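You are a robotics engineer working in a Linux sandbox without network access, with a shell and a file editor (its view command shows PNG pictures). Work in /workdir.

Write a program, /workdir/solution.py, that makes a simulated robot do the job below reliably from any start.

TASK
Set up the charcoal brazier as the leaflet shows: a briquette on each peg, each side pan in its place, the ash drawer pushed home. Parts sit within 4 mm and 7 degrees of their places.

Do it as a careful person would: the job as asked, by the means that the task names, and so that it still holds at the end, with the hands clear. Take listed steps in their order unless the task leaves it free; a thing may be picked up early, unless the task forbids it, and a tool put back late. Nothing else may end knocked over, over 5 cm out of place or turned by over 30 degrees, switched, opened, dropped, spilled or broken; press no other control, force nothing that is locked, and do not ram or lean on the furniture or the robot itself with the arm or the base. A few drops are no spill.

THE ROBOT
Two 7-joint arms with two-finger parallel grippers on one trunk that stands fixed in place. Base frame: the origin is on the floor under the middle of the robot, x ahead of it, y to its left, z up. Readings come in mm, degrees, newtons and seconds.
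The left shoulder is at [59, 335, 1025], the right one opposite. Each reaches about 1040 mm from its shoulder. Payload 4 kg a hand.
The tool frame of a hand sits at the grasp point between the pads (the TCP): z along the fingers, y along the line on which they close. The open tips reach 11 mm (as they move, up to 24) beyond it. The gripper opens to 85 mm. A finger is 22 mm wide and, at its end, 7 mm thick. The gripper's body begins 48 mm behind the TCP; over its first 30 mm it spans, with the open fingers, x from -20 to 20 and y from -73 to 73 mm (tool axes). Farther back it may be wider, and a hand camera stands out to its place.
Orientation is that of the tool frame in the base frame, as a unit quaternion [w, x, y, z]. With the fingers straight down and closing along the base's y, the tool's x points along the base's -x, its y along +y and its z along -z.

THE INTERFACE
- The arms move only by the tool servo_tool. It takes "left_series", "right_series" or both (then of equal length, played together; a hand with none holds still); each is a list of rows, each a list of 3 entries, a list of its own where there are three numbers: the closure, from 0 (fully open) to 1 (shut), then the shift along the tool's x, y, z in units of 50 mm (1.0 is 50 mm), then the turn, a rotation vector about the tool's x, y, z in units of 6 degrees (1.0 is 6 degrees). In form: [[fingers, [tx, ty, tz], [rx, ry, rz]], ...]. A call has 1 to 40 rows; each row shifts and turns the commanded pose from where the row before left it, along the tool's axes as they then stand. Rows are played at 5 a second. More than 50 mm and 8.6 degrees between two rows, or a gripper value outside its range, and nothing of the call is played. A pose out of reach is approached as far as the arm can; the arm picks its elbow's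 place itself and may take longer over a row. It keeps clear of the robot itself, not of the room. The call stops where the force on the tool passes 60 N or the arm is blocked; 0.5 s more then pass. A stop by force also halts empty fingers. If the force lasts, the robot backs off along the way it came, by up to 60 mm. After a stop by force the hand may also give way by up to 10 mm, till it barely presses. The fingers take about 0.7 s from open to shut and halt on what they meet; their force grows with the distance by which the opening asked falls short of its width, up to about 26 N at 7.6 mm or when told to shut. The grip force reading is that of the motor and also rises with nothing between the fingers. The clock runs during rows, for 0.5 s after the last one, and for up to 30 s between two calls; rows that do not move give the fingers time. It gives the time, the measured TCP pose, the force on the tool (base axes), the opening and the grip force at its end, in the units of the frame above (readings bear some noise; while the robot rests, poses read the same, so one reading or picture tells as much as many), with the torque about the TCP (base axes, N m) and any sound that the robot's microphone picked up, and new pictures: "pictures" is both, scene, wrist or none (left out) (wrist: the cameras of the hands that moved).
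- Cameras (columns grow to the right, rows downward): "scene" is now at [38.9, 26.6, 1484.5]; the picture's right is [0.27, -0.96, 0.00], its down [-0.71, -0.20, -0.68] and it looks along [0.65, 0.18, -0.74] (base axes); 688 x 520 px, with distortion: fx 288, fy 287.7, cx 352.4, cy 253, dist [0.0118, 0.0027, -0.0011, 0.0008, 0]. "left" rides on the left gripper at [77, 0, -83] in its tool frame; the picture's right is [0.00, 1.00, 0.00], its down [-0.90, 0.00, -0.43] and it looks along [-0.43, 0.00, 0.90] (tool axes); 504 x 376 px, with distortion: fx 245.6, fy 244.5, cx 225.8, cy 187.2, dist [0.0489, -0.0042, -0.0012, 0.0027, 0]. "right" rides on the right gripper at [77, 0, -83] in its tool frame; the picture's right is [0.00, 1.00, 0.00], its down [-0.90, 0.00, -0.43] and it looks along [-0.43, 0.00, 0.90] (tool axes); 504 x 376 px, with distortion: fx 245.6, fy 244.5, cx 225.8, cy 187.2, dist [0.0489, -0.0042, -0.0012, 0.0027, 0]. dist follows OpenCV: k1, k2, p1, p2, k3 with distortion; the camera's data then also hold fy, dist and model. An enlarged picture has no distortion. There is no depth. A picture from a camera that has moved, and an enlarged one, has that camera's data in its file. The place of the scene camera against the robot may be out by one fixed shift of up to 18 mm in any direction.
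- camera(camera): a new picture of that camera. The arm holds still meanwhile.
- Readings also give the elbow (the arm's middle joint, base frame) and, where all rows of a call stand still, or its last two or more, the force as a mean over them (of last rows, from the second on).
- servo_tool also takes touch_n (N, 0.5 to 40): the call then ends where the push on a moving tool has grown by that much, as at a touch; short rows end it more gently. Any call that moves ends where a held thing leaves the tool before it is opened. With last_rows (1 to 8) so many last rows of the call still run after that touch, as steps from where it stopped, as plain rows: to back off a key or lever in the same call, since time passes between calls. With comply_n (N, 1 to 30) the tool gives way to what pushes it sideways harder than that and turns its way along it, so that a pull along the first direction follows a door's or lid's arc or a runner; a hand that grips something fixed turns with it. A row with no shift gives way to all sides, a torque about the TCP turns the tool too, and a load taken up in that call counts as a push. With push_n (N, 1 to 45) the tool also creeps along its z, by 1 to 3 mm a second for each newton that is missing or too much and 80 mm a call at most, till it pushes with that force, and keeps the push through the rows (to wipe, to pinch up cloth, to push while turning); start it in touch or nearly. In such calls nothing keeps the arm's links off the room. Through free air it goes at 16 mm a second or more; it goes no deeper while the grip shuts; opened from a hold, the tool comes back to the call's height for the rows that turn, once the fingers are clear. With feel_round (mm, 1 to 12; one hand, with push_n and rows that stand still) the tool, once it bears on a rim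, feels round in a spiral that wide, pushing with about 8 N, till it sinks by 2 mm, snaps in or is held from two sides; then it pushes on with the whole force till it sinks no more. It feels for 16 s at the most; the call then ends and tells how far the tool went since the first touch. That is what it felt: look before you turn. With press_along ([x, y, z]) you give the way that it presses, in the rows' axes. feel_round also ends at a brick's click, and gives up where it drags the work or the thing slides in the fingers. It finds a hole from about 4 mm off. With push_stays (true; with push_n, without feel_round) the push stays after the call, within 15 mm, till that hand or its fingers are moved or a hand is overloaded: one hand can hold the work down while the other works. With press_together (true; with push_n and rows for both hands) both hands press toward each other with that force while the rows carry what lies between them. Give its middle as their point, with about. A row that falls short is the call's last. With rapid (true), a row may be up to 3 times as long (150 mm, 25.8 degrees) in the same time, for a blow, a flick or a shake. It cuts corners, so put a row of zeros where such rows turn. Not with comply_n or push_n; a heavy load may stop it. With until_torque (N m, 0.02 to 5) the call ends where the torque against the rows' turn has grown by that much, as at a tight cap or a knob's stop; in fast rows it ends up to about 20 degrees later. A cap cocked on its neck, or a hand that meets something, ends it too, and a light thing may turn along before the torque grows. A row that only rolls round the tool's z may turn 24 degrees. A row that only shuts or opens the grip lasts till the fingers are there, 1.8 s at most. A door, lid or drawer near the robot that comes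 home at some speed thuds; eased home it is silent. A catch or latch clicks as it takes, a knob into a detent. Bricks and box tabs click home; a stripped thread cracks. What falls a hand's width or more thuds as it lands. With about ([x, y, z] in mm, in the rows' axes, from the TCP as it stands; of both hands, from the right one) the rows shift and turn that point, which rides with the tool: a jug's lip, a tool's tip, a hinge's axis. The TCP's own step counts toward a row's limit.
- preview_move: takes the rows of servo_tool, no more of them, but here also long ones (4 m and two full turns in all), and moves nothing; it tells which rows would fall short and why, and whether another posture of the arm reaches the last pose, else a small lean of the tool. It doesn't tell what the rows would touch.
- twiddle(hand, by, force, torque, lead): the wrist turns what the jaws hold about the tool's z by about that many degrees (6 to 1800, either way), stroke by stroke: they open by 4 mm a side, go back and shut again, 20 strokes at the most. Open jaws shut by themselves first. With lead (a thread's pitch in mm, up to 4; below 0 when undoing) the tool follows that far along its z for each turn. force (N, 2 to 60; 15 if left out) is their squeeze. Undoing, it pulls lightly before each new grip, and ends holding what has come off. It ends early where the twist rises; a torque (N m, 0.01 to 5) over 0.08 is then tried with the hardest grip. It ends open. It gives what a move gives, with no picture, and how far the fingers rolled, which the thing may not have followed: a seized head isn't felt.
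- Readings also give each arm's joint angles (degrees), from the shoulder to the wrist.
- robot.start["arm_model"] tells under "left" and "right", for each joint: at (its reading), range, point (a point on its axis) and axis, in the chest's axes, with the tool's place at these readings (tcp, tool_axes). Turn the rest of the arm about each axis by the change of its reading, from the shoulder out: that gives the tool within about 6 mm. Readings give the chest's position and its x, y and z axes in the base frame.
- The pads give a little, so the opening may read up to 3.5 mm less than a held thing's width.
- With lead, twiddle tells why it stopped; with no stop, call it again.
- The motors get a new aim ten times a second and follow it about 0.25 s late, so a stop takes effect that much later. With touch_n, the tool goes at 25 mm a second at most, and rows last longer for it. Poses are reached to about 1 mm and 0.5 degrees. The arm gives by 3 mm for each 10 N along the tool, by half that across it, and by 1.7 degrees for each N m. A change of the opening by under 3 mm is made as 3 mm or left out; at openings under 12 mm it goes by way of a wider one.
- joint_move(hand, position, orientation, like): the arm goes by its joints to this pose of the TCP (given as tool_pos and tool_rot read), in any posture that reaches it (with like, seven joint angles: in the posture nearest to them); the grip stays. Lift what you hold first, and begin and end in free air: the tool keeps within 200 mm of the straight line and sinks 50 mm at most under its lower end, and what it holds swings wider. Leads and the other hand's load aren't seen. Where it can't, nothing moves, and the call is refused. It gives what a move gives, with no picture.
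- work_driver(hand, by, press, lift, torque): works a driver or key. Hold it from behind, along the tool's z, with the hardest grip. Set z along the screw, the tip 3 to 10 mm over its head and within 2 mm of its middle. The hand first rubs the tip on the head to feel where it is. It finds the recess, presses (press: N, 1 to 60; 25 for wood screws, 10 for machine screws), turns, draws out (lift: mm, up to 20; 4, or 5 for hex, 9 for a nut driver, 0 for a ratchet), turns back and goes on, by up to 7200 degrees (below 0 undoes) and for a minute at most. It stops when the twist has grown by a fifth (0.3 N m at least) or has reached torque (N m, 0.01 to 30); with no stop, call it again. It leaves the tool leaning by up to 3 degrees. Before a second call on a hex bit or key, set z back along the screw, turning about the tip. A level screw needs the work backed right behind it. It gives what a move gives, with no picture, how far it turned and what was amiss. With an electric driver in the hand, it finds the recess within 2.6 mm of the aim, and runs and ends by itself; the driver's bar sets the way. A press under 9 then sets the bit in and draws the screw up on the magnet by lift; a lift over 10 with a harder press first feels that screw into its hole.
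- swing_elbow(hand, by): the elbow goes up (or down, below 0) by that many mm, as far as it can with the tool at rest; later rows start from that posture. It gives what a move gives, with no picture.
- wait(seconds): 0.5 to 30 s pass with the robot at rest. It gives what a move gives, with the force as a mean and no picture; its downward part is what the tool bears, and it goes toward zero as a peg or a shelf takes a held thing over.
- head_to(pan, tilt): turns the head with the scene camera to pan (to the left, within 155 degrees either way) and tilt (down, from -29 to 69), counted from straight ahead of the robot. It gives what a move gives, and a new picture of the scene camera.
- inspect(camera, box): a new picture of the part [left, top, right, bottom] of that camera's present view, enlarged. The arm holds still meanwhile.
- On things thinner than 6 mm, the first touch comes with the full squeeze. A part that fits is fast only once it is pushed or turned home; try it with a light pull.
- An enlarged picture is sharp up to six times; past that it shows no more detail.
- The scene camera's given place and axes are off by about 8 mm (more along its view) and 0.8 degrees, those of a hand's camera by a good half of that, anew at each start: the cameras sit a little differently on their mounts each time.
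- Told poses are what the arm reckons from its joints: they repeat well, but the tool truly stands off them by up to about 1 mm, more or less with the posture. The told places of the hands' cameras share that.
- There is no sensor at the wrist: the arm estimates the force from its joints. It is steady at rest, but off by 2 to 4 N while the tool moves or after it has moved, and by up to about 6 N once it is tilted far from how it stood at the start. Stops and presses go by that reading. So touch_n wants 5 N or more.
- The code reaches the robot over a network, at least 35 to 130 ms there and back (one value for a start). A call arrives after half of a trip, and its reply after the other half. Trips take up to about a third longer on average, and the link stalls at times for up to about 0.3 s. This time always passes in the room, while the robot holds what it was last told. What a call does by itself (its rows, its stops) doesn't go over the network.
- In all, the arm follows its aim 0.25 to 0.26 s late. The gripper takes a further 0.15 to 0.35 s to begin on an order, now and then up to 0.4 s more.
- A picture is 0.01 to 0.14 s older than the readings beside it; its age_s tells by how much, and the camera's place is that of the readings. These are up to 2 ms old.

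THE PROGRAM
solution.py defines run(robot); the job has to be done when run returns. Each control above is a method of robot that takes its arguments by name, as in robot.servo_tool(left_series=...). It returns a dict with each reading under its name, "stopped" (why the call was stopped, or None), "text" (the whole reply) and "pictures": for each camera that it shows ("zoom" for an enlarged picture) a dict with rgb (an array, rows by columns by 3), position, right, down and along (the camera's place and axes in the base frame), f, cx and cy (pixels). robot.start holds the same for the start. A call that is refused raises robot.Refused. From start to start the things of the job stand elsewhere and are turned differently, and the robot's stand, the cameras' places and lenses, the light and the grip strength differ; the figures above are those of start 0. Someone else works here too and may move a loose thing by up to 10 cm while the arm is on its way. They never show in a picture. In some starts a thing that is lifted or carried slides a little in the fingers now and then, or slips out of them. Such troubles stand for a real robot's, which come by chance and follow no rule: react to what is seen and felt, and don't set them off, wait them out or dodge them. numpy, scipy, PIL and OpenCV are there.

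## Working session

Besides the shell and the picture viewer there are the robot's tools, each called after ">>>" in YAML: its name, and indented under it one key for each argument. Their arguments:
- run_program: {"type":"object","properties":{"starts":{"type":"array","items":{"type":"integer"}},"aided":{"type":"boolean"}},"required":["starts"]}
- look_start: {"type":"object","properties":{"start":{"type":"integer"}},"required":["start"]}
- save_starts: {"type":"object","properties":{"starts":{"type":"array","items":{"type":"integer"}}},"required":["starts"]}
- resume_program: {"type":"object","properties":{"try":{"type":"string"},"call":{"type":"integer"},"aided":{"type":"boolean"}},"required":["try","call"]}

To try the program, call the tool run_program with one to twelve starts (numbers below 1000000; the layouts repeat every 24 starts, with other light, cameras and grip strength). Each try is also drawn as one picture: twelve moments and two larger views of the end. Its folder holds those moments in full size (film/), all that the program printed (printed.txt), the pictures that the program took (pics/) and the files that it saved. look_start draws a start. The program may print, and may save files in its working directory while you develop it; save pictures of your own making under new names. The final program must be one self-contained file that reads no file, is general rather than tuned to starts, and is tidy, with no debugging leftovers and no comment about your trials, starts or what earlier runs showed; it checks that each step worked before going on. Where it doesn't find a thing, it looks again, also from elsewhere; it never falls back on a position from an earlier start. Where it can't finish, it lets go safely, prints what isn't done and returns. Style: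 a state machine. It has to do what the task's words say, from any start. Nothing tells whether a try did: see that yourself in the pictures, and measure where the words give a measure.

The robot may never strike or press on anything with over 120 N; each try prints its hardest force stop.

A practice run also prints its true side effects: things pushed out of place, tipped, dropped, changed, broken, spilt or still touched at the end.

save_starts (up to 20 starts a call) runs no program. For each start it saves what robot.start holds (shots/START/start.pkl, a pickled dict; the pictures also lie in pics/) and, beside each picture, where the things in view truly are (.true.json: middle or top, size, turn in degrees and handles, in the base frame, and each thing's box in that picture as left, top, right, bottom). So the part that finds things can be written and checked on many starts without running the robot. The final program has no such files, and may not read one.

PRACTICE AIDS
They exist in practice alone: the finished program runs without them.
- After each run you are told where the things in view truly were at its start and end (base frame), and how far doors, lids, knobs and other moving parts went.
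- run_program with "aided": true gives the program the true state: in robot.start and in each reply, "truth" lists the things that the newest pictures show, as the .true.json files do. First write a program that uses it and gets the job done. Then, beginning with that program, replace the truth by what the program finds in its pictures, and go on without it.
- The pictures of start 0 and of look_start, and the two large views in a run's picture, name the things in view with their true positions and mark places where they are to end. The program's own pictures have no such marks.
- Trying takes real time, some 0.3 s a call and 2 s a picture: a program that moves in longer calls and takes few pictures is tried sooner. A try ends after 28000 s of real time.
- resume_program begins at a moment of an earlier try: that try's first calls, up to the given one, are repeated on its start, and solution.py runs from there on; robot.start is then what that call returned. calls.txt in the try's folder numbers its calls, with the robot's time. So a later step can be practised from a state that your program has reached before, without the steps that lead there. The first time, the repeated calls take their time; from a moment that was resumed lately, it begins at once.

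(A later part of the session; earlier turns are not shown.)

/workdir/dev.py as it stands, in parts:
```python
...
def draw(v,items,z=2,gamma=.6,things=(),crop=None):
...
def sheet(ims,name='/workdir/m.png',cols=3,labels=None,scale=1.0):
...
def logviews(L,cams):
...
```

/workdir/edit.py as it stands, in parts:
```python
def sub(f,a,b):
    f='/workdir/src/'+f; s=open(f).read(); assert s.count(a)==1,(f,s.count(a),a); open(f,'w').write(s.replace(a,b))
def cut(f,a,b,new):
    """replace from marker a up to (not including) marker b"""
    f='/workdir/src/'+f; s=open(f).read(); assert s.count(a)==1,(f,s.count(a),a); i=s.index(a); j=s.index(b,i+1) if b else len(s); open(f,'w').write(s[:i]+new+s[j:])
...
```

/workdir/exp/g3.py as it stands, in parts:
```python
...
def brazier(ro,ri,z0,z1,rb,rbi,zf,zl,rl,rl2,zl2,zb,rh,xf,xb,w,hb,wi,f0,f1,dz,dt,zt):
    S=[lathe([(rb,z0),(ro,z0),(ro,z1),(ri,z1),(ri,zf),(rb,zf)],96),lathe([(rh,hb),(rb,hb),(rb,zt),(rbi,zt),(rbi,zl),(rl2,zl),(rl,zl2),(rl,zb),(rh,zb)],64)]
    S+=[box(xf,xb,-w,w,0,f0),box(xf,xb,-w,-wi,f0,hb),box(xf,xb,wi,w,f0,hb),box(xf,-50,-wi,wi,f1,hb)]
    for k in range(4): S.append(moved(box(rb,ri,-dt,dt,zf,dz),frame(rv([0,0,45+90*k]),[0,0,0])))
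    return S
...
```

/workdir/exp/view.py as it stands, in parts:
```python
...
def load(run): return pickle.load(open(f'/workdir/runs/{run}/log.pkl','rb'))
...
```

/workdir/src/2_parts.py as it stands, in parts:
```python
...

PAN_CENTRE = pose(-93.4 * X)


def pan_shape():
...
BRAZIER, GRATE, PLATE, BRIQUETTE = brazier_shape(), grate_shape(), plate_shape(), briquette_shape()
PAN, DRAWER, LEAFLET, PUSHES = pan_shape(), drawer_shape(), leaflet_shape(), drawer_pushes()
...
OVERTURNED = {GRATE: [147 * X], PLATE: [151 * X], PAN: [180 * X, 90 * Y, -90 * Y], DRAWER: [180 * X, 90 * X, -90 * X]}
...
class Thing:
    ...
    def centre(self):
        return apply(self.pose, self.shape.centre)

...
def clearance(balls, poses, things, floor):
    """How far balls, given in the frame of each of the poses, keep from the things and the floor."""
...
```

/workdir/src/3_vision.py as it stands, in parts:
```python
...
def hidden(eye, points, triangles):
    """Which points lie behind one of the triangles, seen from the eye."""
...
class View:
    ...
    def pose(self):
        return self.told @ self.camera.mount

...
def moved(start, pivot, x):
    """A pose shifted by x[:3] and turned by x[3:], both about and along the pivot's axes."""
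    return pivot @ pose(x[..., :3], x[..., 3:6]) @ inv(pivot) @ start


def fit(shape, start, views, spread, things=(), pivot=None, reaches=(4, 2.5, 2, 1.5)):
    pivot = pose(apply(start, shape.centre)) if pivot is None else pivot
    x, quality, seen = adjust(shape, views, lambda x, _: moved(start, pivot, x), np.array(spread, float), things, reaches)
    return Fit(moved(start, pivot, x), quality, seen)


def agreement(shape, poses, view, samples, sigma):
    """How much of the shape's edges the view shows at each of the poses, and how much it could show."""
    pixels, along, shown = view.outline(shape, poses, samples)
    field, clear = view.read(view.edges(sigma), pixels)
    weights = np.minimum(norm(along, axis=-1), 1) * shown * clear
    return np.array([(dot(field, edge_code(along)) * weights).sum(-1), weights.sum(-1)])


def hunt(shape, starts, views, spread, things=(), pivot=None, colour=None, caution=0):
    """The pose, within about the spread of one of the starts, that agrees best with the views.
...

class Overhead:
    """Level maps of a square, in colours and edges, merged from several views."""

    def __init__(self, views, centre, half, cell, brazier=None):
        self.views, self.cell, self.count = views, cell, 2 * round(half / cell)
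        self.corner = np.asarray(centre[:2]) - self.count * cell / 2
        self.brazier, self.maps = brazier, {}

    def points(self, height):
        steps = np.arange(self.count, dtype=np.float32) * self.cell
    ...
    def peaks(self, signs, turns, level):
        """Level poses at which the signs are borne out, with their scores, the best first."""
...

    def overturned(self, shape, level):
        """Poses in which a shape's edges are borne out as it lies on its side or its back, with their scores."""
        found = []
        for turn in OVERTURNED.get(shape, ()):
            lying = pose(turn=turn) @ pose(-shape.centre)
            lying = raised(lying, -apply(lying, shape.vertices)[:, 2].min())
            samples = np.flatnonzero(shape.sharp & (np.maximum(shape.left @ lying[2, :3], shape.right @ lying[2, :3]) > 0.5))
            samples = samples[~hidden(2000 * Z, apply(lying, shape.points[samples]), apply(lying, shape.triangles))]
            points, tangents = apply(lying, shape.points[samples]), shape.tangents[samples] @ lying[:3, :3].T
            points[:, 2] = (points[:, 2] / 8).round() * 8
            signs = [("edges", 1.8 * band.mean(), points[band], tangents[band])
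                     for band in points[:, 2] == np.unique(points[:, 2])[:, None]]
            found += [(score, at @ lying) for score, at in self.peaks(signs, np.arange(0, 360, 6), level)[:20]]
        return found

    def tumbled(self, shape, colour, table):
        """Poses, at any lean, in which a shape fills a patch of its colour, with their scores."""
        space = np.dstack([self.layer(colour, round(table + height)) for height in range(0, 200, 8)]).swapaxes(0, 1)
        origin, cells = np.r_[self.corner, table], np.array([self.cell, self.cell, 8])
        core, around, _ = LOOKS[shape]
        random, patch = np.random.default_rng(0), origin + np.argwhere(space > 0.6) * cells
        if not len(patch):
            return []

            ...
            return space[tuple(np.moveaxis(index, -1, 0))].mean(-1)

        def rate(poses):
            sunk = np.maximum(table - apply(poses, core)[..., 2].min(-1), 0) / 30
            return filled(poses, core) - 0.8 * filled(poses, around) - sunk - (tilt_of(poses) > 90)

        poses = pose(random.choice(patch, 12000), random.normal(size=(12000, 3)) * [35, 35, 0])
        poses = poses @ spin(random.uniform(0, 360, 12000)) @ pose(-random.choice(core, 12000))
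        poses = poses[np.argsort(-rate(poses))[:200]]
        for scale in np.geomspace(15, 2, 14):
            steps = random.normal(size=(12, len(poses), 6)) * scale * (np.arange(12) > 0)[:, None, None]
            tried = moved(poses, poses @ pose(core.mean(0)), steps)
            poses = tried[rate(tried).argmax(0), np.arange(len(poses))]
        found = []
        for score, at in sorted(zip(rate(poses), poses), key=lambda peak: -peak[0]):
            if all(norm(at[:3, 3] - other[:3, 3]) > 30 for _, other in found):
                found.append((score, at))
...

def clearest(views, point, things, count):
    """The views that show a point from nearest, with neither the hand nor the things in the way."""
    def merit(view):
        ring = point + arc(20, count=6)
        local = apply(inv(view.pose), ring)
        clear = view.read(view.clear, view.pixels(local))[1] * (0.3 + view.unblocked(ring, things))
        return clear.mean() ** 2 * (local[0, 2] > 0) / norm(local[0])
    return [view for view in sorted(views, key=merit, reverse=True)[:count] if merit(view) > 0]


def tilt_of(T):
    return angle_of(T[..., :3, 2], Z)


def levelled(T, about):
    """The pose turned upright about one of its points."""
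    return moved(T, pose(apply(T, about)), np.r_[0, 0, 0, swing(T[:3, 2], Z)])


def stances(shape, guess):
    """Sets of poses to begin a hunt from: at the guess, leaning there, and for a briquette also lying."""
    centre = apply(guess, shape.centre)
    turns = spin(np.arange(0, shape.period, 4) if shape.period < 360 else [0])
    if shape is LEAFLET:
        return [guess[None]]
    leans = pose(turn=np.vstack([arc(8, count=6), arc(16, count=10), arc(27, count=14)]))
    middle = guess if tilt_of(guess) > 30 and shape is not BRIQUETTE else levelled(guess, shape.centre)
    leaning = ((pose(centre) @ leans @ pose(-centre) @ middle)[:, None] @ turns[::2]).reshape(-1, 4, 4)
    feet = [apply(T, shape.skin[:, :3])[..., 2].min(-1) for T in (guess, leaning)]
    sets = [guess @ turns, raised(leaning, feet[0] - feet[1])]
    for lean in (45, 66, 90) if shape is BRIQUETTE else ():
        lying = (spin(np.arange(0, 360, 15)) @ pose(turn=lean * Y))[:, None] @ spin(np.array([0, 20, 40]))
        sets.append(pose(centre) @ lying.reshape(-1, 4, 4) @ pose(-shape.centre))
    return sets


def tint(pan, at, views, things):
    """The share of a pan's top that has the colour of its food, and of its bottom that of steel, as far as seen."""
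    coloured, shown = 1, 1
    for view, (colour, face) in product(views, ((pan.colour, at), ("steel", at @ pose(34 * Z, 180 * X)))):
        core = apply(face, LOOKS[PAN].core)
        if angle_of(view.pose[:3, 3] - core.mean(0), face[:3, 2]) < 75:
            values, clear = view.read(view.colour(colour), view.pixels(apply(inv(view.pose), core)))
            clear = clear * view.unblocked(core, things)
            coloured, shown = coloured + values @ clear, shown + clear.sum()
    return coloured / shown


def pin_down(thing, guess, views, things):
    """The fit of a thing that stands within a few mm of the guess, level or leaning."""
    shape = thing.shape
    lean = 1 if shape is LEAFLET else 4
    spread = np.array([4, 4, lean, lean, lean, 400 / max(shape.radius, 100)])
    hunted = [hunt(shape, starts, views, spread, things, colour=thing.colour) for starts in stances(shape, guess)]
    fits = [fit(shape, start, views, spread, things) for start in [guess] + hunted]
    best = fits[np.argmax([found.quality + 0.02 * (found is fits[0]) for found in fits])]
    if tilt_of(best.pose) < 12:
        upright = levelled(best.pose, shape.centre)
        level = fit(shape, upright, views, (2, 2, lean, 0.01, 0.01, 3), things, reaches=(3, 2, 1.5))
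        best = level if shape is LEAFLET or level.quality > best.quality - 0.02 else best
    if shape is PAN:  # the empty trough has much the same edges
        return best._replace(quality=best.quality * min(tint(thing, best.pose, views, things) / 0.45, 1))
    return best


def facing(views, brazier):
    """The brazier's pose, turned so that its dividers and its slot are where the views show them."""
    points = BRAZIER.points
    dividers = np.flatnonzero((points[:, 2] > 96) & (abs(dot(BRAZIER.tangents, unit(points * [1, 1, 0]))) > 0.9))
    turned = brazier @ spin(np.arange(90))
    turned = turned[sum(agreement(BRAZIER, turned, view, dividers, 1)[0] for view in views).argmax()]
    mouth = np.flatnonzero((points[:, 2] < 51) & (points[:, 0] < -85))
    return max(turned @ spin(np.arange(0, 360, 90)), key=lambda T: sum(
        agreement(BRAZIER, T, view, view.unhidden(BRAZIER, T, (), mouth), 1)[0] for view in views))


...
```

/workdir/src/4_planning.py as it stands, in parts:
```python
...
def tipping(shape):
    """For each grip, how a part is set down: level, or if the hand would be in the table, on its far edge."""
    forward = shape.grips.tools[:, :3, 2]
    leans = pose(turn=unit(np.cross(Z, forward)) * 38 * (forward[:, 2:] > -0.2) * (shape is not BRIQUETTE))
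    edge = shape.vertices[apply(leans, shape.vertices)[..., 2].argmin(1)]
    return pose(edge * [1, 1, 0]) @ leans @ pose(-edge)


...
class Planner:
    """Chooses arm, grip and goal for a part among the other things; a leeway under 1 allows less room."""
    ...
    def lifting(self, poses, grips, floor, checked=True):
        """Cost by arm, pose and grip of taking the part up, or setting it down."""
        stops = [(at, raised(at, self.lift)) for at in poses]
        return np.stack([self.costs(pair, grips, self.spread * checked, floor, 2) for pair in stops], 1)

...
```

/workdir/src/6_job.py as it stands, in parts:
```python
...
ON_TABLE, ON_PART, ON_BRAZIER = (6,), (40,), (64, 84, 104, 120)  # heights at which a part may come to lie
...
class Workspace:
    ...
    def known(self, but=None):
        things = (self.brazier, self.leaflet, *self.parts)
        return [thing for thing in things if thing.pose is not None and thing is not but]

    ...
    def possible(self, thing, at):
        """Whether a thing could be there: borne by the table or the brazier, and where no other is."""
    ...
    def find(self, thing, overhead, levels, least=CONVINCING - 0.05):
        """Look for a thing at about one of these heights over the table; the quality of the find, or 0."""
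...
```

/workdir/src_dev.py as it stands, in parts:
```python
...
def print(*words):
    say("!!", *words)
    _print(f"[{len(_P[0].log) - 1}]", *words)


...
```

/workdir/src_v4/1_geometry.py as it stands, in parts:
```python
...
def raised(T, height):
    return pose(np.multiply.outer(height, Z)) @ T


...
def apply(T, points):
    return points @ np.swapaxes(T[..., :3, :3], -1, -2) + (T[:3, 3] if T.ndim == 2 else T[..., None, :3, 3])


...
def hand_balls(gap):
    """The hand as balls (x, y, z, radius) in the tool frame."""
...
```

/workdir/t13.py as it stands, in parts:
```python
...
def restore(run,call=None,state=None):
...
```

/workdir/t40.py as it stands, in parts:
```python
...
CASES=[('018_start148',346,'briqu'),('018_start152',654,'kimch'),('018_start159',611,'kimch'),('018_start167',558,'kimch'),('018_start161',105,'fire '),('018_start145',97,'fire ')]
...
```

```bash
cd /workdir && cat t40.py t41.py t13.py dev.py; ls runs | tail -20; free -m; nproc
```

```text
from t13 import *
CASES=[('018_start148',346,'briqu'),('018_start152',654,'kimch'),('018_start159',611,'kimch'),('018_start167',558,'kimch'),('018_start161',105,'fire '),('018_start145',97,'fire ')]
if __name__=='__main__':
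  ims=[];lab=[]
  for run,c,key in CASES:
    job,L,S,cams=restore(run,c,'search')
    T=[t for n,kw,q in L[c:c+40] if isinstance(q,dict) for t in q.get('truth') or [] if key in t['name']]; t=min(T,key=lambda t:norm(np.array(t['centre'][:2])-job.last_seen[:2])); print(run,job.last_seen.round(),{k:v for k,v in t.items() if k in('centre','tilt','yaw','size')})
    for v in clearest(logviews([L[0]]+L[c+1:c+22],cams),np.array(t['centre']),[job.brazier],2):
        ims.append(draw(v,[],z=2,crop=(np.array(t['centre']),85))); lab.append(run)
    del L
  sheet(ims,cols=4,labels=lab,scale=.9)
"""search looks after a tumble, replayed; then the plan"""
from t40 import *
import dev
from multiprocessing import Pool
def one(case):
    run,c,key=case; out=[run]
    job,L,S,cams=restore(run,c,'search'); part=job.part; part.pose=None; top=apply(job.brazier.pose,90*Z)
    T=[t for n,kw,q in L[c:c+40] if isinstance(q,dict) for t in q.get('truth') or [] if key in t['name']]; t=min(T,key=lambda t:norm(np.array(t['centre'][:2])-job.last_seen[:2]))
    V=logviews([L[0]]+L[c+1:c+28],cams); del L
    def say(*w):
        f=w[3]; cc=apply(f.pose,part.shape.centre)
        if f.quality>.42: out.append(f"   {w[2]} q{f.quality:.2f} s{f.seen:.2f} tilt{tilt_of(f.pose):.0f} err {norm(cc-t['centre']):.0f} (tilt {t['tilt']})")
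    dev.say=say; t0=time.time(); target=np.r_[job.last_seen[:2],job.table+20]; near=norm(target-top)<300
    q=job.find(part,Overhead(V[:2+near],target,260,3,job.brazier.pose),ON_TABLE+ON_PART+ON_BRAZIER*int(near))
    out.append(f'  -> {part.name} {q:.2f} {time.time()-t0:.0f}s'); t0=time.time()
    if part.pose is not None:
        for leeway in (1,.5,0):
            m=Planner(job.arms,part,job.known(part),job.table,leeway).plan(seat_goals(part.shape,job.seat_of(part)),job.ground,[],True)
            if m: out.append(f'  plan {leeway} {m.arm.side} w{m.width} c{m.cost:.1f} final {m.final} pick z{(m.start@m.grip)[:3,2]} release z{(m.goal.release@m.grip)[:3,2]} tilt {tilt_of(m.goal.release):.0f} at {m.goal.rest[:3,3].round()} {time.time()-t0:.0f}s'); break
    return out
if __name__=='__main__':
  print({n:len(s.grips.tools) for n,s in dict(g=GRATE,p=PAN,pl=PLATE,d=DRAWER).items()})
  cases=[CASES[int(a)] for a in sys.argv[1:]] or CASES
  for o in Pool(2,maxtasksperchild=1).map(one,cases,1): print('\n'.join(o))
from dev import *
class Fake:
    def __init__(s,start): s.start=start
def restore(run,call=None,state=None):
    run=sorted(glob.glob(f'/workdir/runs/{run}'))[-1]; L=loadlog(run); snaps,g=pickle.load(open(run+'/snaps.pkl','rb'))
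    S=[s for s in snaps if (call is None or s['call']>=call) and (state is None or s['state']==state)][0]
    job=Job(Fake(L[0][2])); job.table=S['table']; job.surveyed=True
    for t in [job.brazier,job.leaflet,*job.parts]:
        t.pose,t.seat,t.seated,t.setbacks=S['things'][t.name]
        if t.name==S['part']: job.part=t
    for a in job.arms:
        a.camera.mount,a.camera.doubt,a.camera.wood=S['cams'][a.side]
        a.note([r for n,kw,r in L[:S['call']+1] if isinstance(r,dict) and 'left_tool_pos' in r][-1])
    job.ground=Ground(np.r_[g[0],g[1]]); job.ground.grid=Overhead([],job.ground.centre,800,5); job.ground.votes=g[2]; job.ground.find_edge()
    job.held=S['held']; job.last_seen=S['last_seen']
    cams={a.side:a.camera for a in job.arms}; cams['scene']=Camera('scene')
    return job,L,S,cams
if __name__=='__main__':
    job,L,S,cams=restore('011_start29',520,'plan')
    part=job.part; pl=Planner(job.arms,part,job.known(part),job.table); goals=seat_goals(part.shape,job.seat_of(part))
    stops=np.array([[g.release,(g.release+g.entry)/2,g.entry] for g in goals])
    a=pl.costs(stops,None,0,0); print('reach only',np.isfinite(a).sum(-1), len(pl.grips.tools))
    print('entry',goals[0].entry[:3,3])
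    for k in np.flatnonzero(np.isfinite(a[1,-1])):
        G=pl.grips.tools[k]; tools=stops[-1]@G; path=np.concatenate([tools,backed(tools[:1],[14,30])]); B=hand_balls(round(pl.grips.widths[k]+7))
        print(k,apply(G,fingertip(pl.grips.widths[k])*Z).round(),G[:3,2].round(2),'cam',G[:3,0].round(1),'strain',a[1,-1,k].round(1),'room',clearance(B,path,pl.others,job.table+8).round(), 'nofloor',clearance(B,path,pl.others,0).min().round())
"""offline helpers: from dev import *"""
import sys,time,pickle,glob,json,os
for _f in sorted(glob.glob('/workdir/src/*.py')): exec(compile(open(_f).read(),_f,'exec'))
from PIL import Image,ImageDraw
np.set_printoptions(suppress=True,precision=2,linewidth=200)
cv2.setNumThreads(1)
def toolof(r,h):
    T=pose(r[h+'_tool_pos']); T[:3,:3]=Rotation.from_quat(np.roll(r[h+'_tool_rot'],-1)).as_matrix(); return T
def draw(v,items,z=2,gamma=.6,things=(),crop=None):
    rgb=np.clip(np.exp(v.image)-10,0,255); rgb=(255*(rgb/255.)**gamma); rgb[...,2]+=40*(1-v.clear)
    im=cv2.resize(np.clip(rgb,0,255).astype('uint8'),None,fx=z,fy=z,interpolation=cv2.INTER_CUBIC)
    for it in items:
        S,T=it[:2]; col=it[2] if len(it)>2 else (0,255,255)
        px,_,sh=v.outline(S,T,slice(None)); k=np.flatnonzero(sh&(v.read(v.clear,px)[1]>0)); k=v.unhidden(S,T,things,k)
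        for u in (px[k]+.5)*z-.5: cv2.circle(im,(int(round(u[0]*8)),int(round(u[1]*8))),6,col,-1,cv2.LINE_AA,3)
    if crop is not None:
        c=(v.pixels(apply(inv(v.pose),crop[0]))*z).astype(int); h=crop[1]*z
        im=cv2.getRectSubPix(im,(2*h,2*h),(float(c[0]),float(c[1])))
    return im
def sheet(ims,name='/workdir/m.png',cols=3,labels=None,scale=1.0):
    ims=[Image.fromarray(np.asarray(i)) for i in ims]
    if scale!=1: ims=[i.resize((int(i.width*scale),int(i.height*scale)),Image.LANCZOS) for i in ims]
    w=max(i.width for i in ims);h=max(i.height for i in ims)
    o=Image.new('RGB',(w*cols,h*((len(ims)+cols-1)//cols)))
    for k,i in enumerate(ims):
        if labels is not None: ImageDraw.Draw(i).text((3,3),str(labels[k]),fill=(255,255,0))
        o.paste(i,(w*(k%cols),h*(k//cols)))
    o.save(name)
def loadlog(run):
    if not os.path.isdir(run): run=sorted(glob.glob(f'/workdir/runs/{run}'))[-1]
    L=pickle.load(open(run+'/log.pkl','rb'))
    for n,kw,r in L:
        if isinstance(r,dict) and r.get('pictures'):
            for p in r['pictures'].values(): p['rgb']=cv2.imdecode(p['rgb'],1)
    return L
def logviews(L,cams):
    out=[]; last=None
    for i,(n,kw,r) in enumerate(L):
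        if not isinstance(r,dict): continue
        if 'left_tool_pos' in r: last=r
        if i and r.get('pictures'):
            for c,p in r['pictures'].items():
                c=kw.get('camera',c)
                v=View(p,cams[c],*(() if c=='scene' else (toolof(last,c),last[c+'_finger_gap']))); v.call=i; out.append(v)
    return out
def truth_of(L,upto=None):
    T={}
    for n,kw,r in L[:upto]:
        if isinstance(r,dict):
            for t in r.get('truth') or []: T[(t['name'],tuple(t['centre']) if 'briq' in t['name'] else 0)]=t
    return list(T.values())
def newcams(): return {c:Camera(c) for c in('left','right','scene')}
015_start111
015_start114
016_start121
016_start123
016_start124
016_start128
016_start131
016_start133
017_start128
017_start131
017_start135
017_start137
017_start141
017_start142
018_start145
018_start148
018_start152
018_start159
018_start161
018_start167
               total        used        free      shared  buff/cache   available
Mem:            3984         298        3748          13         123        3686
Swap:              0           0           0
2
```

```bash
cd /workdir && time python3 t41.py && python3 t40.py
```

```text
{'g': 252, 'p': 324, 'pl': 276, 'd': 299}
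018_start148
   0.85 q0.51 s0.81 tilt90 err 231 (tilt 49)
   0.82 q0.56 s0.99 tilt48 err 3 (tilt 49)
   0.8 q0.43 s0.95 tilt19 err 322 (tilt 49)
   0.53 q0.45 s0.27 tilt89 err 249 (tilt 49)
  -> briquette 3 0.56 15s
  plan 1 left w32 c0.7 final True pick z[ 0.74  0.07 -0.67] release z[ 0.  0. -1.] tilt 0 at [693. 199. 806.] 2s
018_start152
   1.01 q0.53 s0.83 tilt176 err 5 (tilt 169)
  -> kimchi pan 0.53 14s
  plan 1 right w42 c8.8 final False pick z[ 0.13  0.91 -0.39] release z[ 0.84 -0.45 -0.31] tilt 38 at [ 655. -386.  742.] 2s
018_start159
   0.86 q0.47 s0.68 tilt112 err 179 (tilt 74)
   0.84 q0.43 s0.95 tilt84 err 4 (tilt 74)
   0.76 q0.52 s0.92 tilt64 err 172 (tilt 74)
  -> kimchi pan 0.52 11s
  plan 1 right w42 c7.7 final False pick z[ 0.91609384 -0.16000098 -0.36765713] release z[ 0.06222994  0.16211454 -0.98480775] tilt 0 at [ 679. -381.  741.] 2s
018_start167
  -> kimchi pan 0.00 12s
018_start161
   1.29 q0.76 s0.58 tilt146 err 1 (tilt 147)
  -> fire grate 0.76 4s
  plan 1 right w8 c6.7 final False pick z[ 0.8873771  -0.06302096 -0.45671681] release z[ 0.39400538 -0.68243733 -0.61566148] tilt 38 at [ 653. -223.  739.] 2s
018_start145
   1.39 q0.78 s0.55 tilt147 err 1 (tilt 147)
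  -> fire grate 0.78 4s
018_start148 [629. -88. 829.] {'centre': [615.0, -109.0, 792.0], 'size': [32.0, 37.0, 36.0], 'yaw': -39.0, 'tilt': 49}
018_start152 [623. -28. 889.] {'centre': [510.0, -87.0, 760.0], 'size': [173.0, 64.0, 36.0], 'yaw': -65.0, 'tilt': 169}
018_start159 [655.   1. 887.] {'centre': [622.0, -2.0, 775.0], 'size': [173.0, 64.0, 36.0], 'yaw': -17.0, 'tilt': 74}
018_start167 [645. -34. 828.] {'centre': [588.0, -63.0, 780.0], 'size': [173.0, 64.0, 36.0], 'yaw': -94.0, 'tilt': 90}
018_start161 [ 752. -332.  895.] {'centre': [840.0, -267.0, 769.0], 'size': [120.0, 120.0, 44.0], 'yaw': 66.0, 'tilt': 147}
018_start145 [355. 745. 897.] {'centre': [279.0, 848.0, 769.0], 'size': [120.0, 120.0, 44.0], 'yaw': 155.0, 'tilt': 147}
real	0m40.128s
user	1m16.482s
sys	0m1.324s
```

View /workdir/m.png

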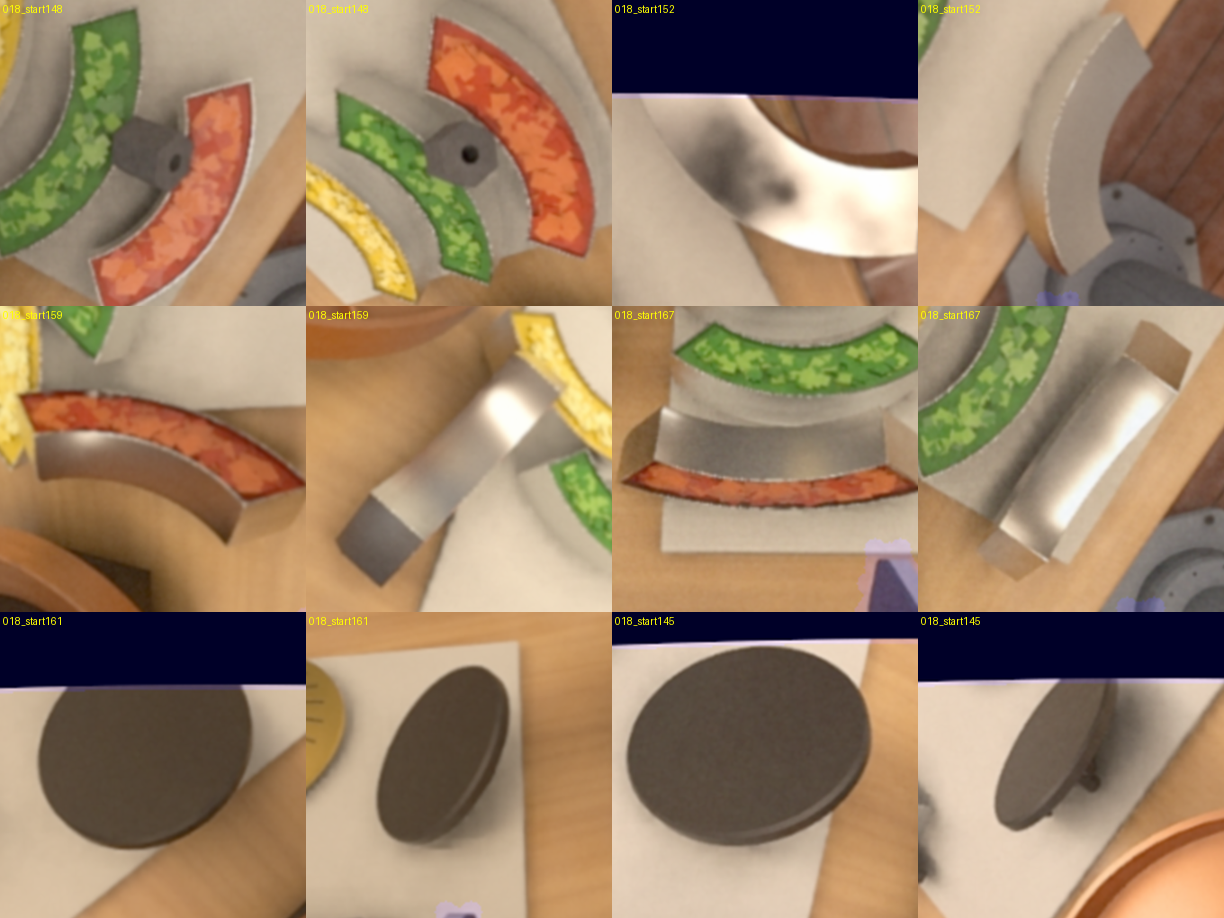

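```bash
cd /workdir && cat > t42.py <<'E'
from t40 import *
ims=[];lab=[]
for k in (2,3):
    run,c,key=CASES[k]
    job,L,S,cams=restore(run,c,'search'); part=job.part; part.pose=None; top=apply(job.brazier.pose,90*Z)
    T=[t for n,kw,q in L[c:c+40] if isinstance(q,dict) for t in q.get('truth') or [] if key in t['name']]; t=min(T,key=lambda t:norm(np.array(t['centre'][:2])-job.last_seen[:2]))
    V=logviews([L[0]]+L[c+1:c+28],cams); del L
    target=np.r_[job.last_seen[:2],job.table+20]; near=norm(target-top)<300
    ov=Overhead(V[:2+near],target,260,3,job.brazier.pose)
    P=sorted(ov.overturned(PAN,job.table+4),key=lambda p:-p[0]); P2=ov.tumbled(PAN,part.colour,job.table)
    print(run,t['centre'],t['tilt'],near,len(V))
    for name,PP in(('over',P[:8]),('tumb',P2)):
      for s,g in PP: print(' ',name,round(s,2),norm(apply(g,PAN.centre)-t['centre']).round(),tilt_of(g).round(),g[:3,0].round(1),job.possible(part,g))
    C=[(s,g) for s,g in P+P2 if norm(apply(g,PAN.centre)-t['centre'])<25]
    for s,g in C[:3]:
        views=clearest(ov.views,apply(g,PAN.centre),[job.brazier],3)
        f=pin_down(part,g,views,job.known(part)); f2=fit(PAN,f.pose,views,(2,2,2,2,2,2),job.known(part))
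        print('  fit',round(s,2),f.quality,f2.quality,tint(part,f.pose,views,job.known(part)),tilt_of(f.pose),apply(f.pose,PAN.centre)-t['centre'],job.possible(part,f.pose))
        for v in views: ims.append(draw(v,[(PAN,f.pose)],z=2,crop=(np.array(t['centre']),85),things=job.known(part))); lab.append(f'{run} {s:.2f} {f.quality:.2f}')
sheet(ims,cols=6,labels=lab,scale=.75)
E
python3 t42.py
```

```text
018_start159 [622.0, -2.0, 775.0] 74 True 7
  over 1.22 152.0 180.0 [-1.  -0.1  0. ] False
  over 1.09 127.0 180.0 [-1.   0.1  0. ] False
  over 0.96 138.0 90.0 [0. 0. 1.] False
  over 0.96 142.0 90.0 [0. 0. 1.] False
  over 0.86 179.0 90.0 [-0.  0.  1.] True
  over 0.84 4.0 90.0 [0. 0. 1.] True
  over 0.84 108.0 90.0 [0. 0. 1.] True
  over 0.8 117.0 90.0 [0. 0. 1.] True
  tumb 0.61 187.0 53.0 [ 0.3 -0.9 -0.2] True
  tumb 0.59 151.0 54.0 [ 0.5 -0.9 -0.1] True
  tumb 0.55 202.0 59.0 [ 0.1 -0.9 -0.5] True
  tumb 0.53 193.0 52.0 [-0.8  0.5 -0.3] True
  fit 0.84 0.42826105112724583 0.445494138821005 0.6358809360238009 83.84898646239652 [ 0.9   1.2  -4.09] True
  fit 0.65 0.6190035891437707 0.6195852515930188 0.7841837683389353 77.88238983801794 [1.29 0.23 0.47] True
018_start167 [588.0, -63.0, 780.0] 90 True 8
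  over 1.28 157.0 180.0 [-1.  0.  0.] False
  over 1.19 83.0 180.0 [-1.  0.  0.] False
  over 1.0 120.0 90.0 [-0.  0.  1.] True
  over 0.94 133.0 90.0 [0. 0. 1.] True
  over 0.9 51.0 90.0 [0. 0. 1.] True
  over 0.9 81.0 90.0 [-0.  0.  1.] True
  over 0.84 87.0 90.0 [-0.  0.  1.] True
  over 0.82 119.0 180.0 [-1.   0.2  0. ] True
  tumb 0.44 225.0 50.0 [ 0.7 -0.7  0.1] True
  tumb 0.4 92.0 68.0 [-0.1  0.9 -0.4] True
  tumb 0.4 119.0 68.0 [-0.1  0.9 -0.4] True
  tumb 0.39 224.0 60.0 [-0.9  0.3 -0.3] True
  fit 0.67 0.01926543600189141 0.3697831766904755 0.023255813953488372 80.00051847109498 [ 1.36 19.07 -6.73] True
  fit 0.66 0.2383161404160672 0.42868577248904005 0.2476840573687886 84.10422423798113 [-4.23 -1.67  8.5 ] True
  fit 0.65 0.033583844407326376 0.6487380023166731 0.023255813953488372 91.13970678215209 [-0.89 -0.91 -0.35] True
```

View /workdir/m.png

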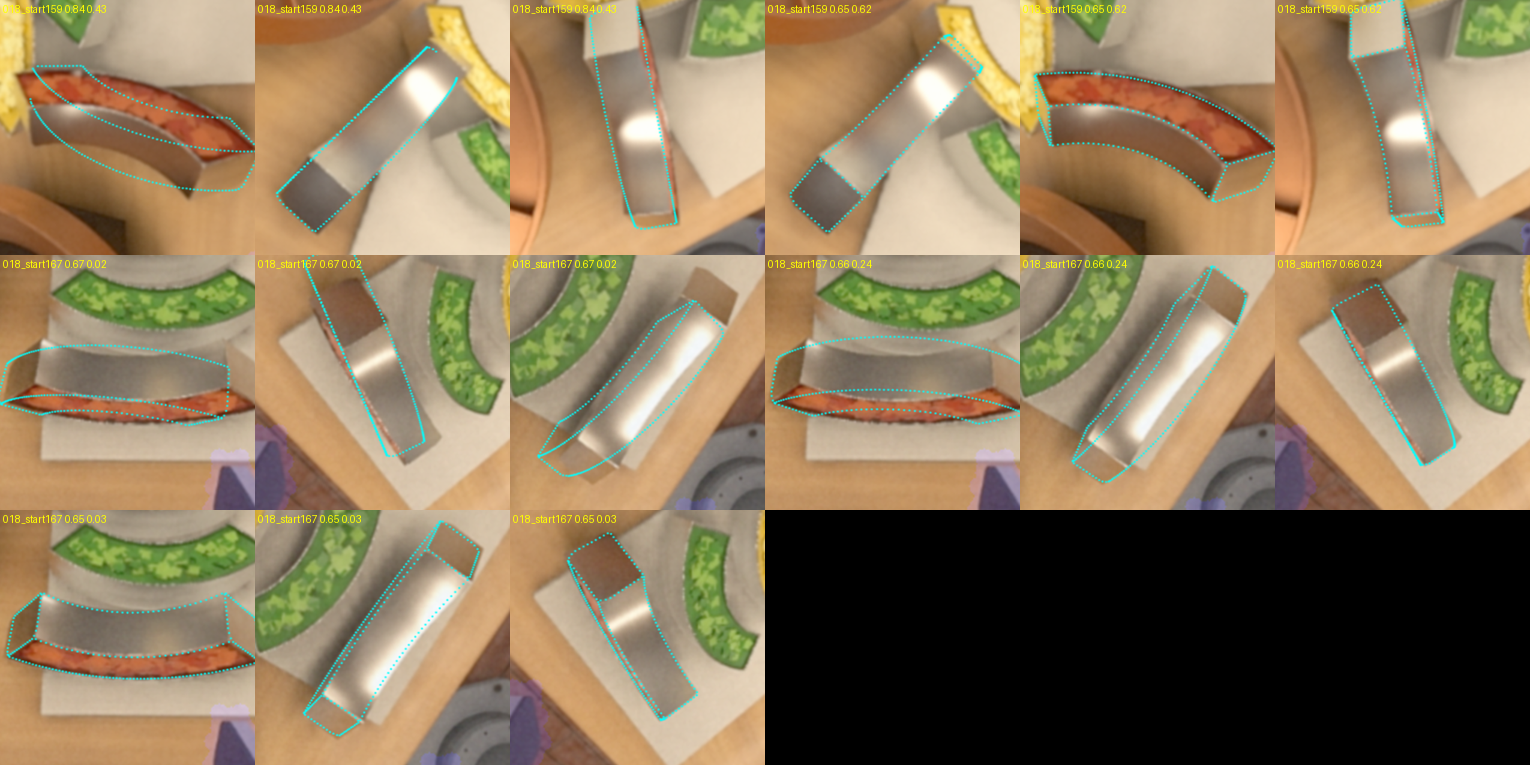

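```bash
cd /workdir && sed -n 252,295p src/3_vision.py; cat edit.py
```

```text
    field, clear = view.read(view.edges(sigma), pixels)
    weights = np.minimum(norm(along, axis=-1), 1) * shown * clear
    return np.array([(dot(field, edge_code(along)) * weights).sum(-1), weights.sum(-1)])


def hunt(shape, starts, views, spread, things=(), pivot=None, colour=None, caution=0):
    """The pose, within about the spread of one of the starts, that agrees best with the views.

    With caution, a pose has to agree the better the farther it is from the first start.
    """
    random = np.random.default_rng(0)
    pivot = pose(apply(starts[0], shape.centre)) if pivot is None else pivot
    some = random.permutation(len(shape.points))[:900]
    if shape is BRIQUETTE:
        samples = [some[:220]] * len(views)
    else:
        samples = [view.unhidden(shape, starts[0], things, some[view.outline(shape, starts[0], some)[2]])[:220]
                   for view in views]
    poses = starts
    for sigma, scale in ((2.5, 1), (2.5, 0.5), (1.5, 0.3), (1.5, 0.2), (0.8, 0.12), (0.8, 0.07)):
        count = 900 if scale == 1 else 300
        steps = random.normal(size=(count, 6)) * spread * scale
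        poses = np.concatenate([poses, moved(poses[np.arange(count) % len(poses)], pivot, steps)])
        found, possible = sum(agreement(shape, poses, view, chosen, sigma) for view, chosen in zip(views, samples))
        scores = found / (possible + 0.15 * possible.max() + 1)
        if colour:
            cores = apply(poses, LOOKS[shape].core)
            values, clear = np.concatenate([view.read(view.colour(colour), view.pixels(apply(inv(view.pose), cores)))
                                            for view in views], -1)
            scores += 0.3 * (values * clear).sum(-1) / (clear.sum(-1) + 1)
        if caution:
            steps = inv(pivot) @ poses @ inv(starts[0]) @ pivot
            scores -= caution * norm(np.c_[steps[:, :3, 3], rotvec(steps)] / spread, axis=1) ** 2
        poses = poses[np.argsort(-scores)[:int(40 * scale) + 3]]
    return poses[0]


def track(shape, start, views, spread, things, pivot=None):
    """The fit of a shape that is likely to be at the start, or within about the spread of it."""
    spread = np.array(spread, float)
    near = hunt(shape, start[None], views, spread, things, pivot, caution=0.01)
    return fit(shape, near, views, spread / 2, things, pivot, reaches=(2.5, 2, 1.5))


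def sub(f,a,b):
    f='/workdir/src/'+f; s=open(f).read(); assert s.count(a)==1,(f,s.count(a),a); open(f,'w').write(s.replace(a,b))
def cut(f,a,b,new):
    """replace from marker a up to (not including) marker b"""
    f='/workdir/src/'+f; s=open(f).read(); assert s.count(a)==1,(f,s.count(a),a); i=s.index(a); j=s.index(b,i+1) if b else len(s); open(f,'w').write(s[:i]+new+s[j:])
G,P,V,N,M,J='1_geometry.py','2_parts.py','3_vision.py','4_planning.py','5_motion.py','6_job.py'
```

```bash
cd /workdir && cat > e.py <<'E'
from edit import *
cut(V,'class Overhead:','    """Level maps','''def climb(poses, about, rate, stride):
    """Move each pose, about a point of its own, to where it rates best; the best that lie apart, with their scores."""
    random, found = np.random.default_rng(0), []
    for scale in np.geomspace(stride, stride / 7, 14):
        steps = random.normal(size=(12, len(poses), 6)) * scale * (np.arange(12) > 0)[:, None, None]
        tried = moved(poses, poses @ pose(about), steps)
        poses = tried[rate(tried).argmax(0), np.arange(len(poses))]
    for score, at in sorted(zip(rate(poses), poses), key=lambda peak: -peak[0]):
        if all(norm(apply(at, about) - apply(other, about)) > 25 for _, other in found):
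            found.append((score, at))
    return found


class Overhead:
''')
cut(V,'    def overturned(self','    def tumbled(self','''    def overturned(self, shape, level):
        """Poses in which a shape's edges are borne out as it lies on its side or its back, with their scores."""
        starts, some = [], np.random.default_rng(0).permutation(len(shape.points))[:300]
        for turn in OVERTURNED.get(shape, ()):
            lying = pose(turn=turn) @ pose(-shape.centre)
            lying = raised(lying, -apply(lying, shape.vertices)[:, 2].min())
            upward = np.maximum(shape.left @ lying[2, :3], shape.right @ lying[2, :3]) > 0.5
            points, tangents = apply(lying, shape.points), shape.tangents @ lying[:3, :3].T
            shown = shape.sharp & upward & ~hidden(2000 * Z, points, apply(lying, shape.triangles))
            points[:, 2] = (points[:, 2] / 8).round() * 8
            signs = [("edges", 1.8 * band.sum() / shown.sum(), points[band], tangents[band])
                     for band in shown & (points[:, 2] == np.unique(points[shown, 2])[:, None])]
            starts += [at @ lying for _, at in self.peaks(signs, np.arange(0, 360, 6), level)[:40]]

        def rate(poses):
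            found, possible = sum(agreement(shape, poses, view, some, 1.5) for view in self.views)
            return 3 * found / (possible + 60)

        return climb(np.array(starts), shape.centre, rate, 5) if starts else []

''')
cut(V,'        poses = poses[np.argsort(-rate(poses))[:200]]','\n\ndef clearest','''        return climb(poses[np.argsort(-rate(poses))[:200]], core.mean(0), rate, 15)[:4]
''')
sub(V,'''    for lean in (45, 66, 90) if shape is BRIQUETTE else ():''','''    if shape is PAN and 45 < tilt_of(guess) < 135:
        sets.append((guess @ UPSIDE_DOWN)[None])
    for lean in (45, 66, 90) if shape is BRIQUETTE else ():''')
sub(V,'at @ pose(34 * Z, 180 * X)','at @ UPSIDE_DOWN')
sub(P,'''PAN_CENTRE = pose(-93.4 * X)
''','''PAN_CENTRE = pose(-93.4 * X)
UPSIDE_DOWN = pose(34 * Z, 180 * X)  # a pan has much the same outline either way up
''')
cut(V,'def pin_down(','\n\ndef facing','''def pin_down(thing, guess, views, things):
    """The fit of a thing that stands within a few mm of the guess, level or leaning."""
    shape = thing.shape
    lean = 1 if shape is LEAFLET else 4
    spread = np.array([4, 4, lean, lean, lean, 400 / max(shape.radius, 100)])

    def weighed(found):
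        """Edges alone do not tell a pan from another, or from the empty trough."""
        share = min(tint(thing, found.pose, views, things) / 0.45, 1) if shape is PAN else 1
        return found._replace(quality=found.quality * share)

    hunted = [hunt(shape, starts, views, spread, things, colour=thing.colour) for starts in stances(shape, guess)]
    fits = [weighed(fit(shape, start, views, spread, things)) for start in [guess] + hunted]
    best = fits[np.argmax([found.quality + 0.02 * (found is fits[0]) for found in fits])]
    if tilt_of(best.pose) < 12:
        upright = levelled(best.pose, shape.centre)
        level = weighed(fit(shape, upright, views, (2, 2, lean, 0.01, 0.01, 3), things, reaches=(3, 2, 1.5)))
        best = level if shape is LEAFLET or level.quality > best.quality - 0.02 else best
    return best
''')
E
python3 e.py && time python3 t41.py
```

```text
{'g': 252, 'p': 324, 'pl': 276, 'd': 299}
018_start148
   0.85 q0.51 s0.81 tilt90 err 231 (tilt 49)
   0.82 q0.56 s0.99 tilt48 err 3 (tilt 49)
   0.8 q0.43 s0.95 tilt19 err 322 (tilt 49)
   0.53 q0.45 s0.27 tilt89 err 249 (tilt 49)
  -> briquette 3 0.56 14s
  plan 1 left w32 c0.7 final True pick z[ 0.74  0.07 -0.67] release z[ 0.  0. -1.] tilt 0 at [693. 199. 806.] 2s
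018_start152
   1.23 q0.54 s0.83 tilt174 err 5 (tilt 169)
  -> kimchi pan 0.54 18s
  plan 1 right w42 c8.9 final False pick z[ 0.14  0.92 -0.36] release z[ 0.84 -0.45 -0.31] tilt 38 at [ 655. -386.  742.] 1s
018_start159
   1.35 q0.62 s1.00 tilt77 err 2 (tilt 74)
  -> kimchi pan 0.62 10s
018_start167
   1.09 q0.63 s1.00 tilt90 err 1 (tilt 90)
  -> kimchi pan 0.63 10s
  plan 1 right w42 c9.6 final False pick z[-0.18587727  0.78493738 -0.59103549] release z[ 0.03188228 -0.91298895 -0.40673664] tilt 38 at [ 672. -410.  741.] 2s
018_start161
   0.88 q0.75 s0.58 tilt146 err 1 (tilt 147)
  -> fire grate 0.75 15s
  plan 1 right w8 c6.7 final False pick z[ 0.88386712 -0.28922161 -0.36760002] release z[ 0.71418028 -0.33302773 -0.61566148] tilt 38 at [ 653. -223.  739.] 2s
018_start145
   0.93 q0.78 s0.55 tilt147 err 1 (tilt 147)
  -> fire grate 0.78 13s
real	0m52.456s
user	1m39.998s
sys	0m1.115s
```

```bash
cd /workdir && cat > t43.py <<'E'
from t40 import *
for k in [int(a) for a in sys.argv[1:]]:
    run,c,key=CASES[k]
    job,L,S,cams=restore(run,c,'search'); part=job.part; part.pose=None; top=apply(job.brazier.pose,90*Z)
    f=f'/tmp/pose{k}.pkl'
    if not os.path.exists(f):
        V=logviews([L[0]]+L[c+1:c+28],cams)
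        target=np.r_[job.last_seen[:2],job.table+20]; near=norm(target-top)<300
        job.find(part,Overhead(V[:2+near],target,260,3,job.brazier.pose),ON_TABLE+ON_PART+ON_BRAZIER*int(near)); pickle.dump(part.pose,open(f,'wb'))
    del L
    part.pose=pickle.load(open(f,'rb')); print(run,part.centre,part.pose[:3,2],part.foot,job.table,'brazier',job.brazier.centre)
    for leeway in (1,.5,0):
        pl=Planner(job.arms,part,job.known(part),job.table,leeway); G=pl.grips
        p0=pl.lifting(pl.starts(),G.tools,0,False); p1=pl.lifting(pl.starts(),G.tools,min(part.foot,job.table+8))
        print(leeway,'reach',np.isfinite(p0).sum((1,2)),'free',np.isfinite(p1).sum((1,2)))
        ok=np.flatnonzero(np.isfinite(p1).any((0,1)))
        spots,leans=job.ground.spots(part.shape,pl.others),tipping(part.shape)
        if leeway==0:
          for g in ok:
            T=part.pose@G.tools[g]
            sub=pl.lifting(spots[:150],leans@G.tools,job.table+8,False)[:,:,g]
            free=clearance(hand_balls(round(G.widths[g]+6)),spots[0]@leans[g]@G.tools[g],[],job.table+8)
            print('  ',g,G.widths[g],'pick',p1[:,0,g].round(1),T[:3,2].round(2),'in part',G.tools[g][:3,2].round(2),'set z',(leans[g]@G.tools[g])[2,:3].round(2),'spots',np.isfinite(sub).sum(1),'floor',free.round())
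E
python3 t43.py 2 5
```

```text
018_start159 [623.27  -2.23 774.2 ] [-0.31 -0.92  0.23] 739.658075750632 740.4903094333555 brazier [704.84 168.06 796.49]
1 reach [24 83] free [0 0]
0.5 reach [24 83] free [0 0]
0 reach [24 83] free [0 0]
018_start145 [279.15 848.49 769.35] [ 0.32 -0.45 -0.84] 747.8248745070388 741.8302544853701 brazier [429.03 662.71 797.83]
1 reach [39  0] free [0 0]
0.5 reach [39  0] free [0 0]
0 reach [39  0] free [0 0]
```

```bash
cd /workdir && cat >> t43.py <<'E'
    ok=np.flatnonzero(np.isfinite(p0).any((0,1)))
    rows=[]
    for g in ok:
        T=part.pose@G.tools[g]; B=hand_balls(round(G.widths[g]+6))
        rooms={t.name[:8]:float(clearance(B,T,[t],-1e9)) for t in pl.others}; rooms['floor']=float(clearance(B,T,[],min(part.foot,job.table+8)))
        w=min(rooms,key=rooms.get); rows.append((rooms[w],f'{g} w{G.widths[g]} z{T[:3,2].round(2)} x{T[:3,0].round(2)} at{T[:3,3].round()} {w} {rooms[w]:.0f} {p0[:,0,g].round(1)}'))
    for r in sorted(rows,reverse=True)[:10]: print(r[1])
    for t in pl.others: print('   ',t.name,t.centre.round())
E
python3 t43.py 2 5
```

```text
018_start159 [623.27  -2.23 774.2 ] [-0.31 -0.92  0.23] 739.658075750632 740.4903094333555 brazier [704.84 168.06 796.49]
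1 reach [24 83] free [0 0]
0.5 reach [24 83] free [0 0]
0 reach [24 83] free [0 0]
293 w35 z[ 0.04 -0.25 -0.97] x[ 0.95 -0.29  0.12] at[569.  20. 793.] brazier -1 [1.2 1.3]
290 w35 z[ 0.04 -0.25 -0.97] x[-0.95  0.29 -0.12] at[569.  20. 793.] brazier -1 [3.  1.3]
299 w35 z[ 0.3  -0.32 -0.9 ] x[ 0.9  -0.21  0.38] at[589.  11. 784.] brazier -1 [1.2 1.2]
294 w35 z[ 0.3  -0.32 -0.9 ] x[-0.9   0.21 -0.38] at[589.  11. 784.] brazier -1 [3.  1.2]
300 w35 z[ 0.54 -0.37 -0.76] x[-0.78  0.11 -0.61] at[611.   3. 781.] brazier -2 [2.9 1.2]
305 w35 z[ 0.54 -0.37 -0.76] x[ 0.78 -0.11  0.61] at[611.   3. 781.] brazier -2 [1.2 1.2]
311 w35 z[ 0.73 -0.39 -0.56] x[ 0.6  -0.01  0.8 ] at[634.  -4. 785.] brazier -3 [1.2 1.2]
306 w35 z[ 0.73 -0.39 -0.56] x[-0.6   0.01 -0.8 ] at[634.  -4. 785.] brazier -3 [2.7 1.2]
257 w42 z[-0.32  0.72 -0.61] x[-0.76 -0.58 -0.29] at[681. -38. 802.] corn pan -7 [inf 2.4]
310 w35 z[ 0.34 -0.33 -0.88] x[ 0.89 -0.2   0.41] at[643.  -5. 792.] brazier -9 [1. 1.]
    brazier [705. 168. 796.]
    leaflet [1078.  120.  874.]
    fire grate [705. 168. 818.]
    briquette 1 [673. 189. 823.]
    briquette 2 [739. 146. 822.]
    briquette 3 [669. 150. 822.]
    briquette 4 [704. 127. 822.]
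    briquette 5 [709. 209. 822.]
    briquette 6 [742. 188. 822.]
    corn pan [720. -73. 764.]
    chilli pan [ 655. -142.  767.]
    garlic pan [875. -89. 762.]
    grill plate [817. 545. 773.]
    ash drawer [617. 549. 766.]
018_start145 [279.15 848.49 769.35] [ 0.32 -0.45 -0.84] 747.8248745070388 741.8302544853701 brazier [429.03 662.71 797.83]
1 reach [39  0] free [0 0]
0.5 reach [39  0] free [0 0]
0 reach [39  0] free [0 0]
201 w8 z[-0.13  0.85 -0.5 ] x[0.94 0.27 0.21] at[257. 794. 811.] brazier -5 [1.2 inf]
200 w8 z[-0.13  0.85 -0.5 ] x[-0.94 -0.27 -0.21] at[257. 794. 811.] brazier -5 [1.2 inf]
188 w8 z[-0.58  0.6  -0.54] x[ 0.75  0.66 -0.07] at[315. 813. 823.] brazier -9 [ 1. inf]
185 w8 z[-0.58  0.6  -0.54] x[-0.75 -0.66  0.07] at[315. 813. 823.] brazier -9 [ 1. inf]
193 w8 z[-0.7   0.48 -0.52] x[ 0.63  0.76 -0.16] at[302. 806. 822.] brazier -9 [1.2 inf]
192 w8 z[-0.7   0.48 -0.52] x[-0.63 -0.76  0.16] at[302. 806. 822.] brazier -9 [1.2 inf]
191 w8 z[-0.29  0.79 -0.53] x[-0.9  -0.42 -0.12] at[294. 800. 823.] brazier -16 [ 1. inf]
194 w8 z[-0.29  0.79 -0.53] x[0.9  0.42 0.12] at[294. 800. 823.] brazier -16 [ 1. inf]
184 w8 z[-0.13  0.85 -0.5 ] x[-0.94 -0.27 -0.21] at[307. 809. 823.] brazier -19 [1.2 inf]
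189 w8 z[-0.13  0.85 -0.5 ] x[0.94 0.27 0.21] at[307. 809. 823.] brazier -19 [1.2 inf]
    brazier [429. 663. 798.]
    leaflet [655. 942. 874.]
    briquette 1 [901. 548. 760.]
    briquette 2 [685. 253. 760.]
    briquette 3 [803. 446. 768.]
    briquette 4 [595. 284. 762.]
    briquette 5 [731. 302. 761.]
    briquette 6 [673. 362. 764.]
    kimchi pan [512. 386. 761.]
    corn pan [624. 496. 764.]
    chilli pan [567. 441. 766.]
    garlic pan [717. 594. 765.]
    grill plate [ 204. 1006.  775.]
    ash drawer [ 38. 858. 766.]
```

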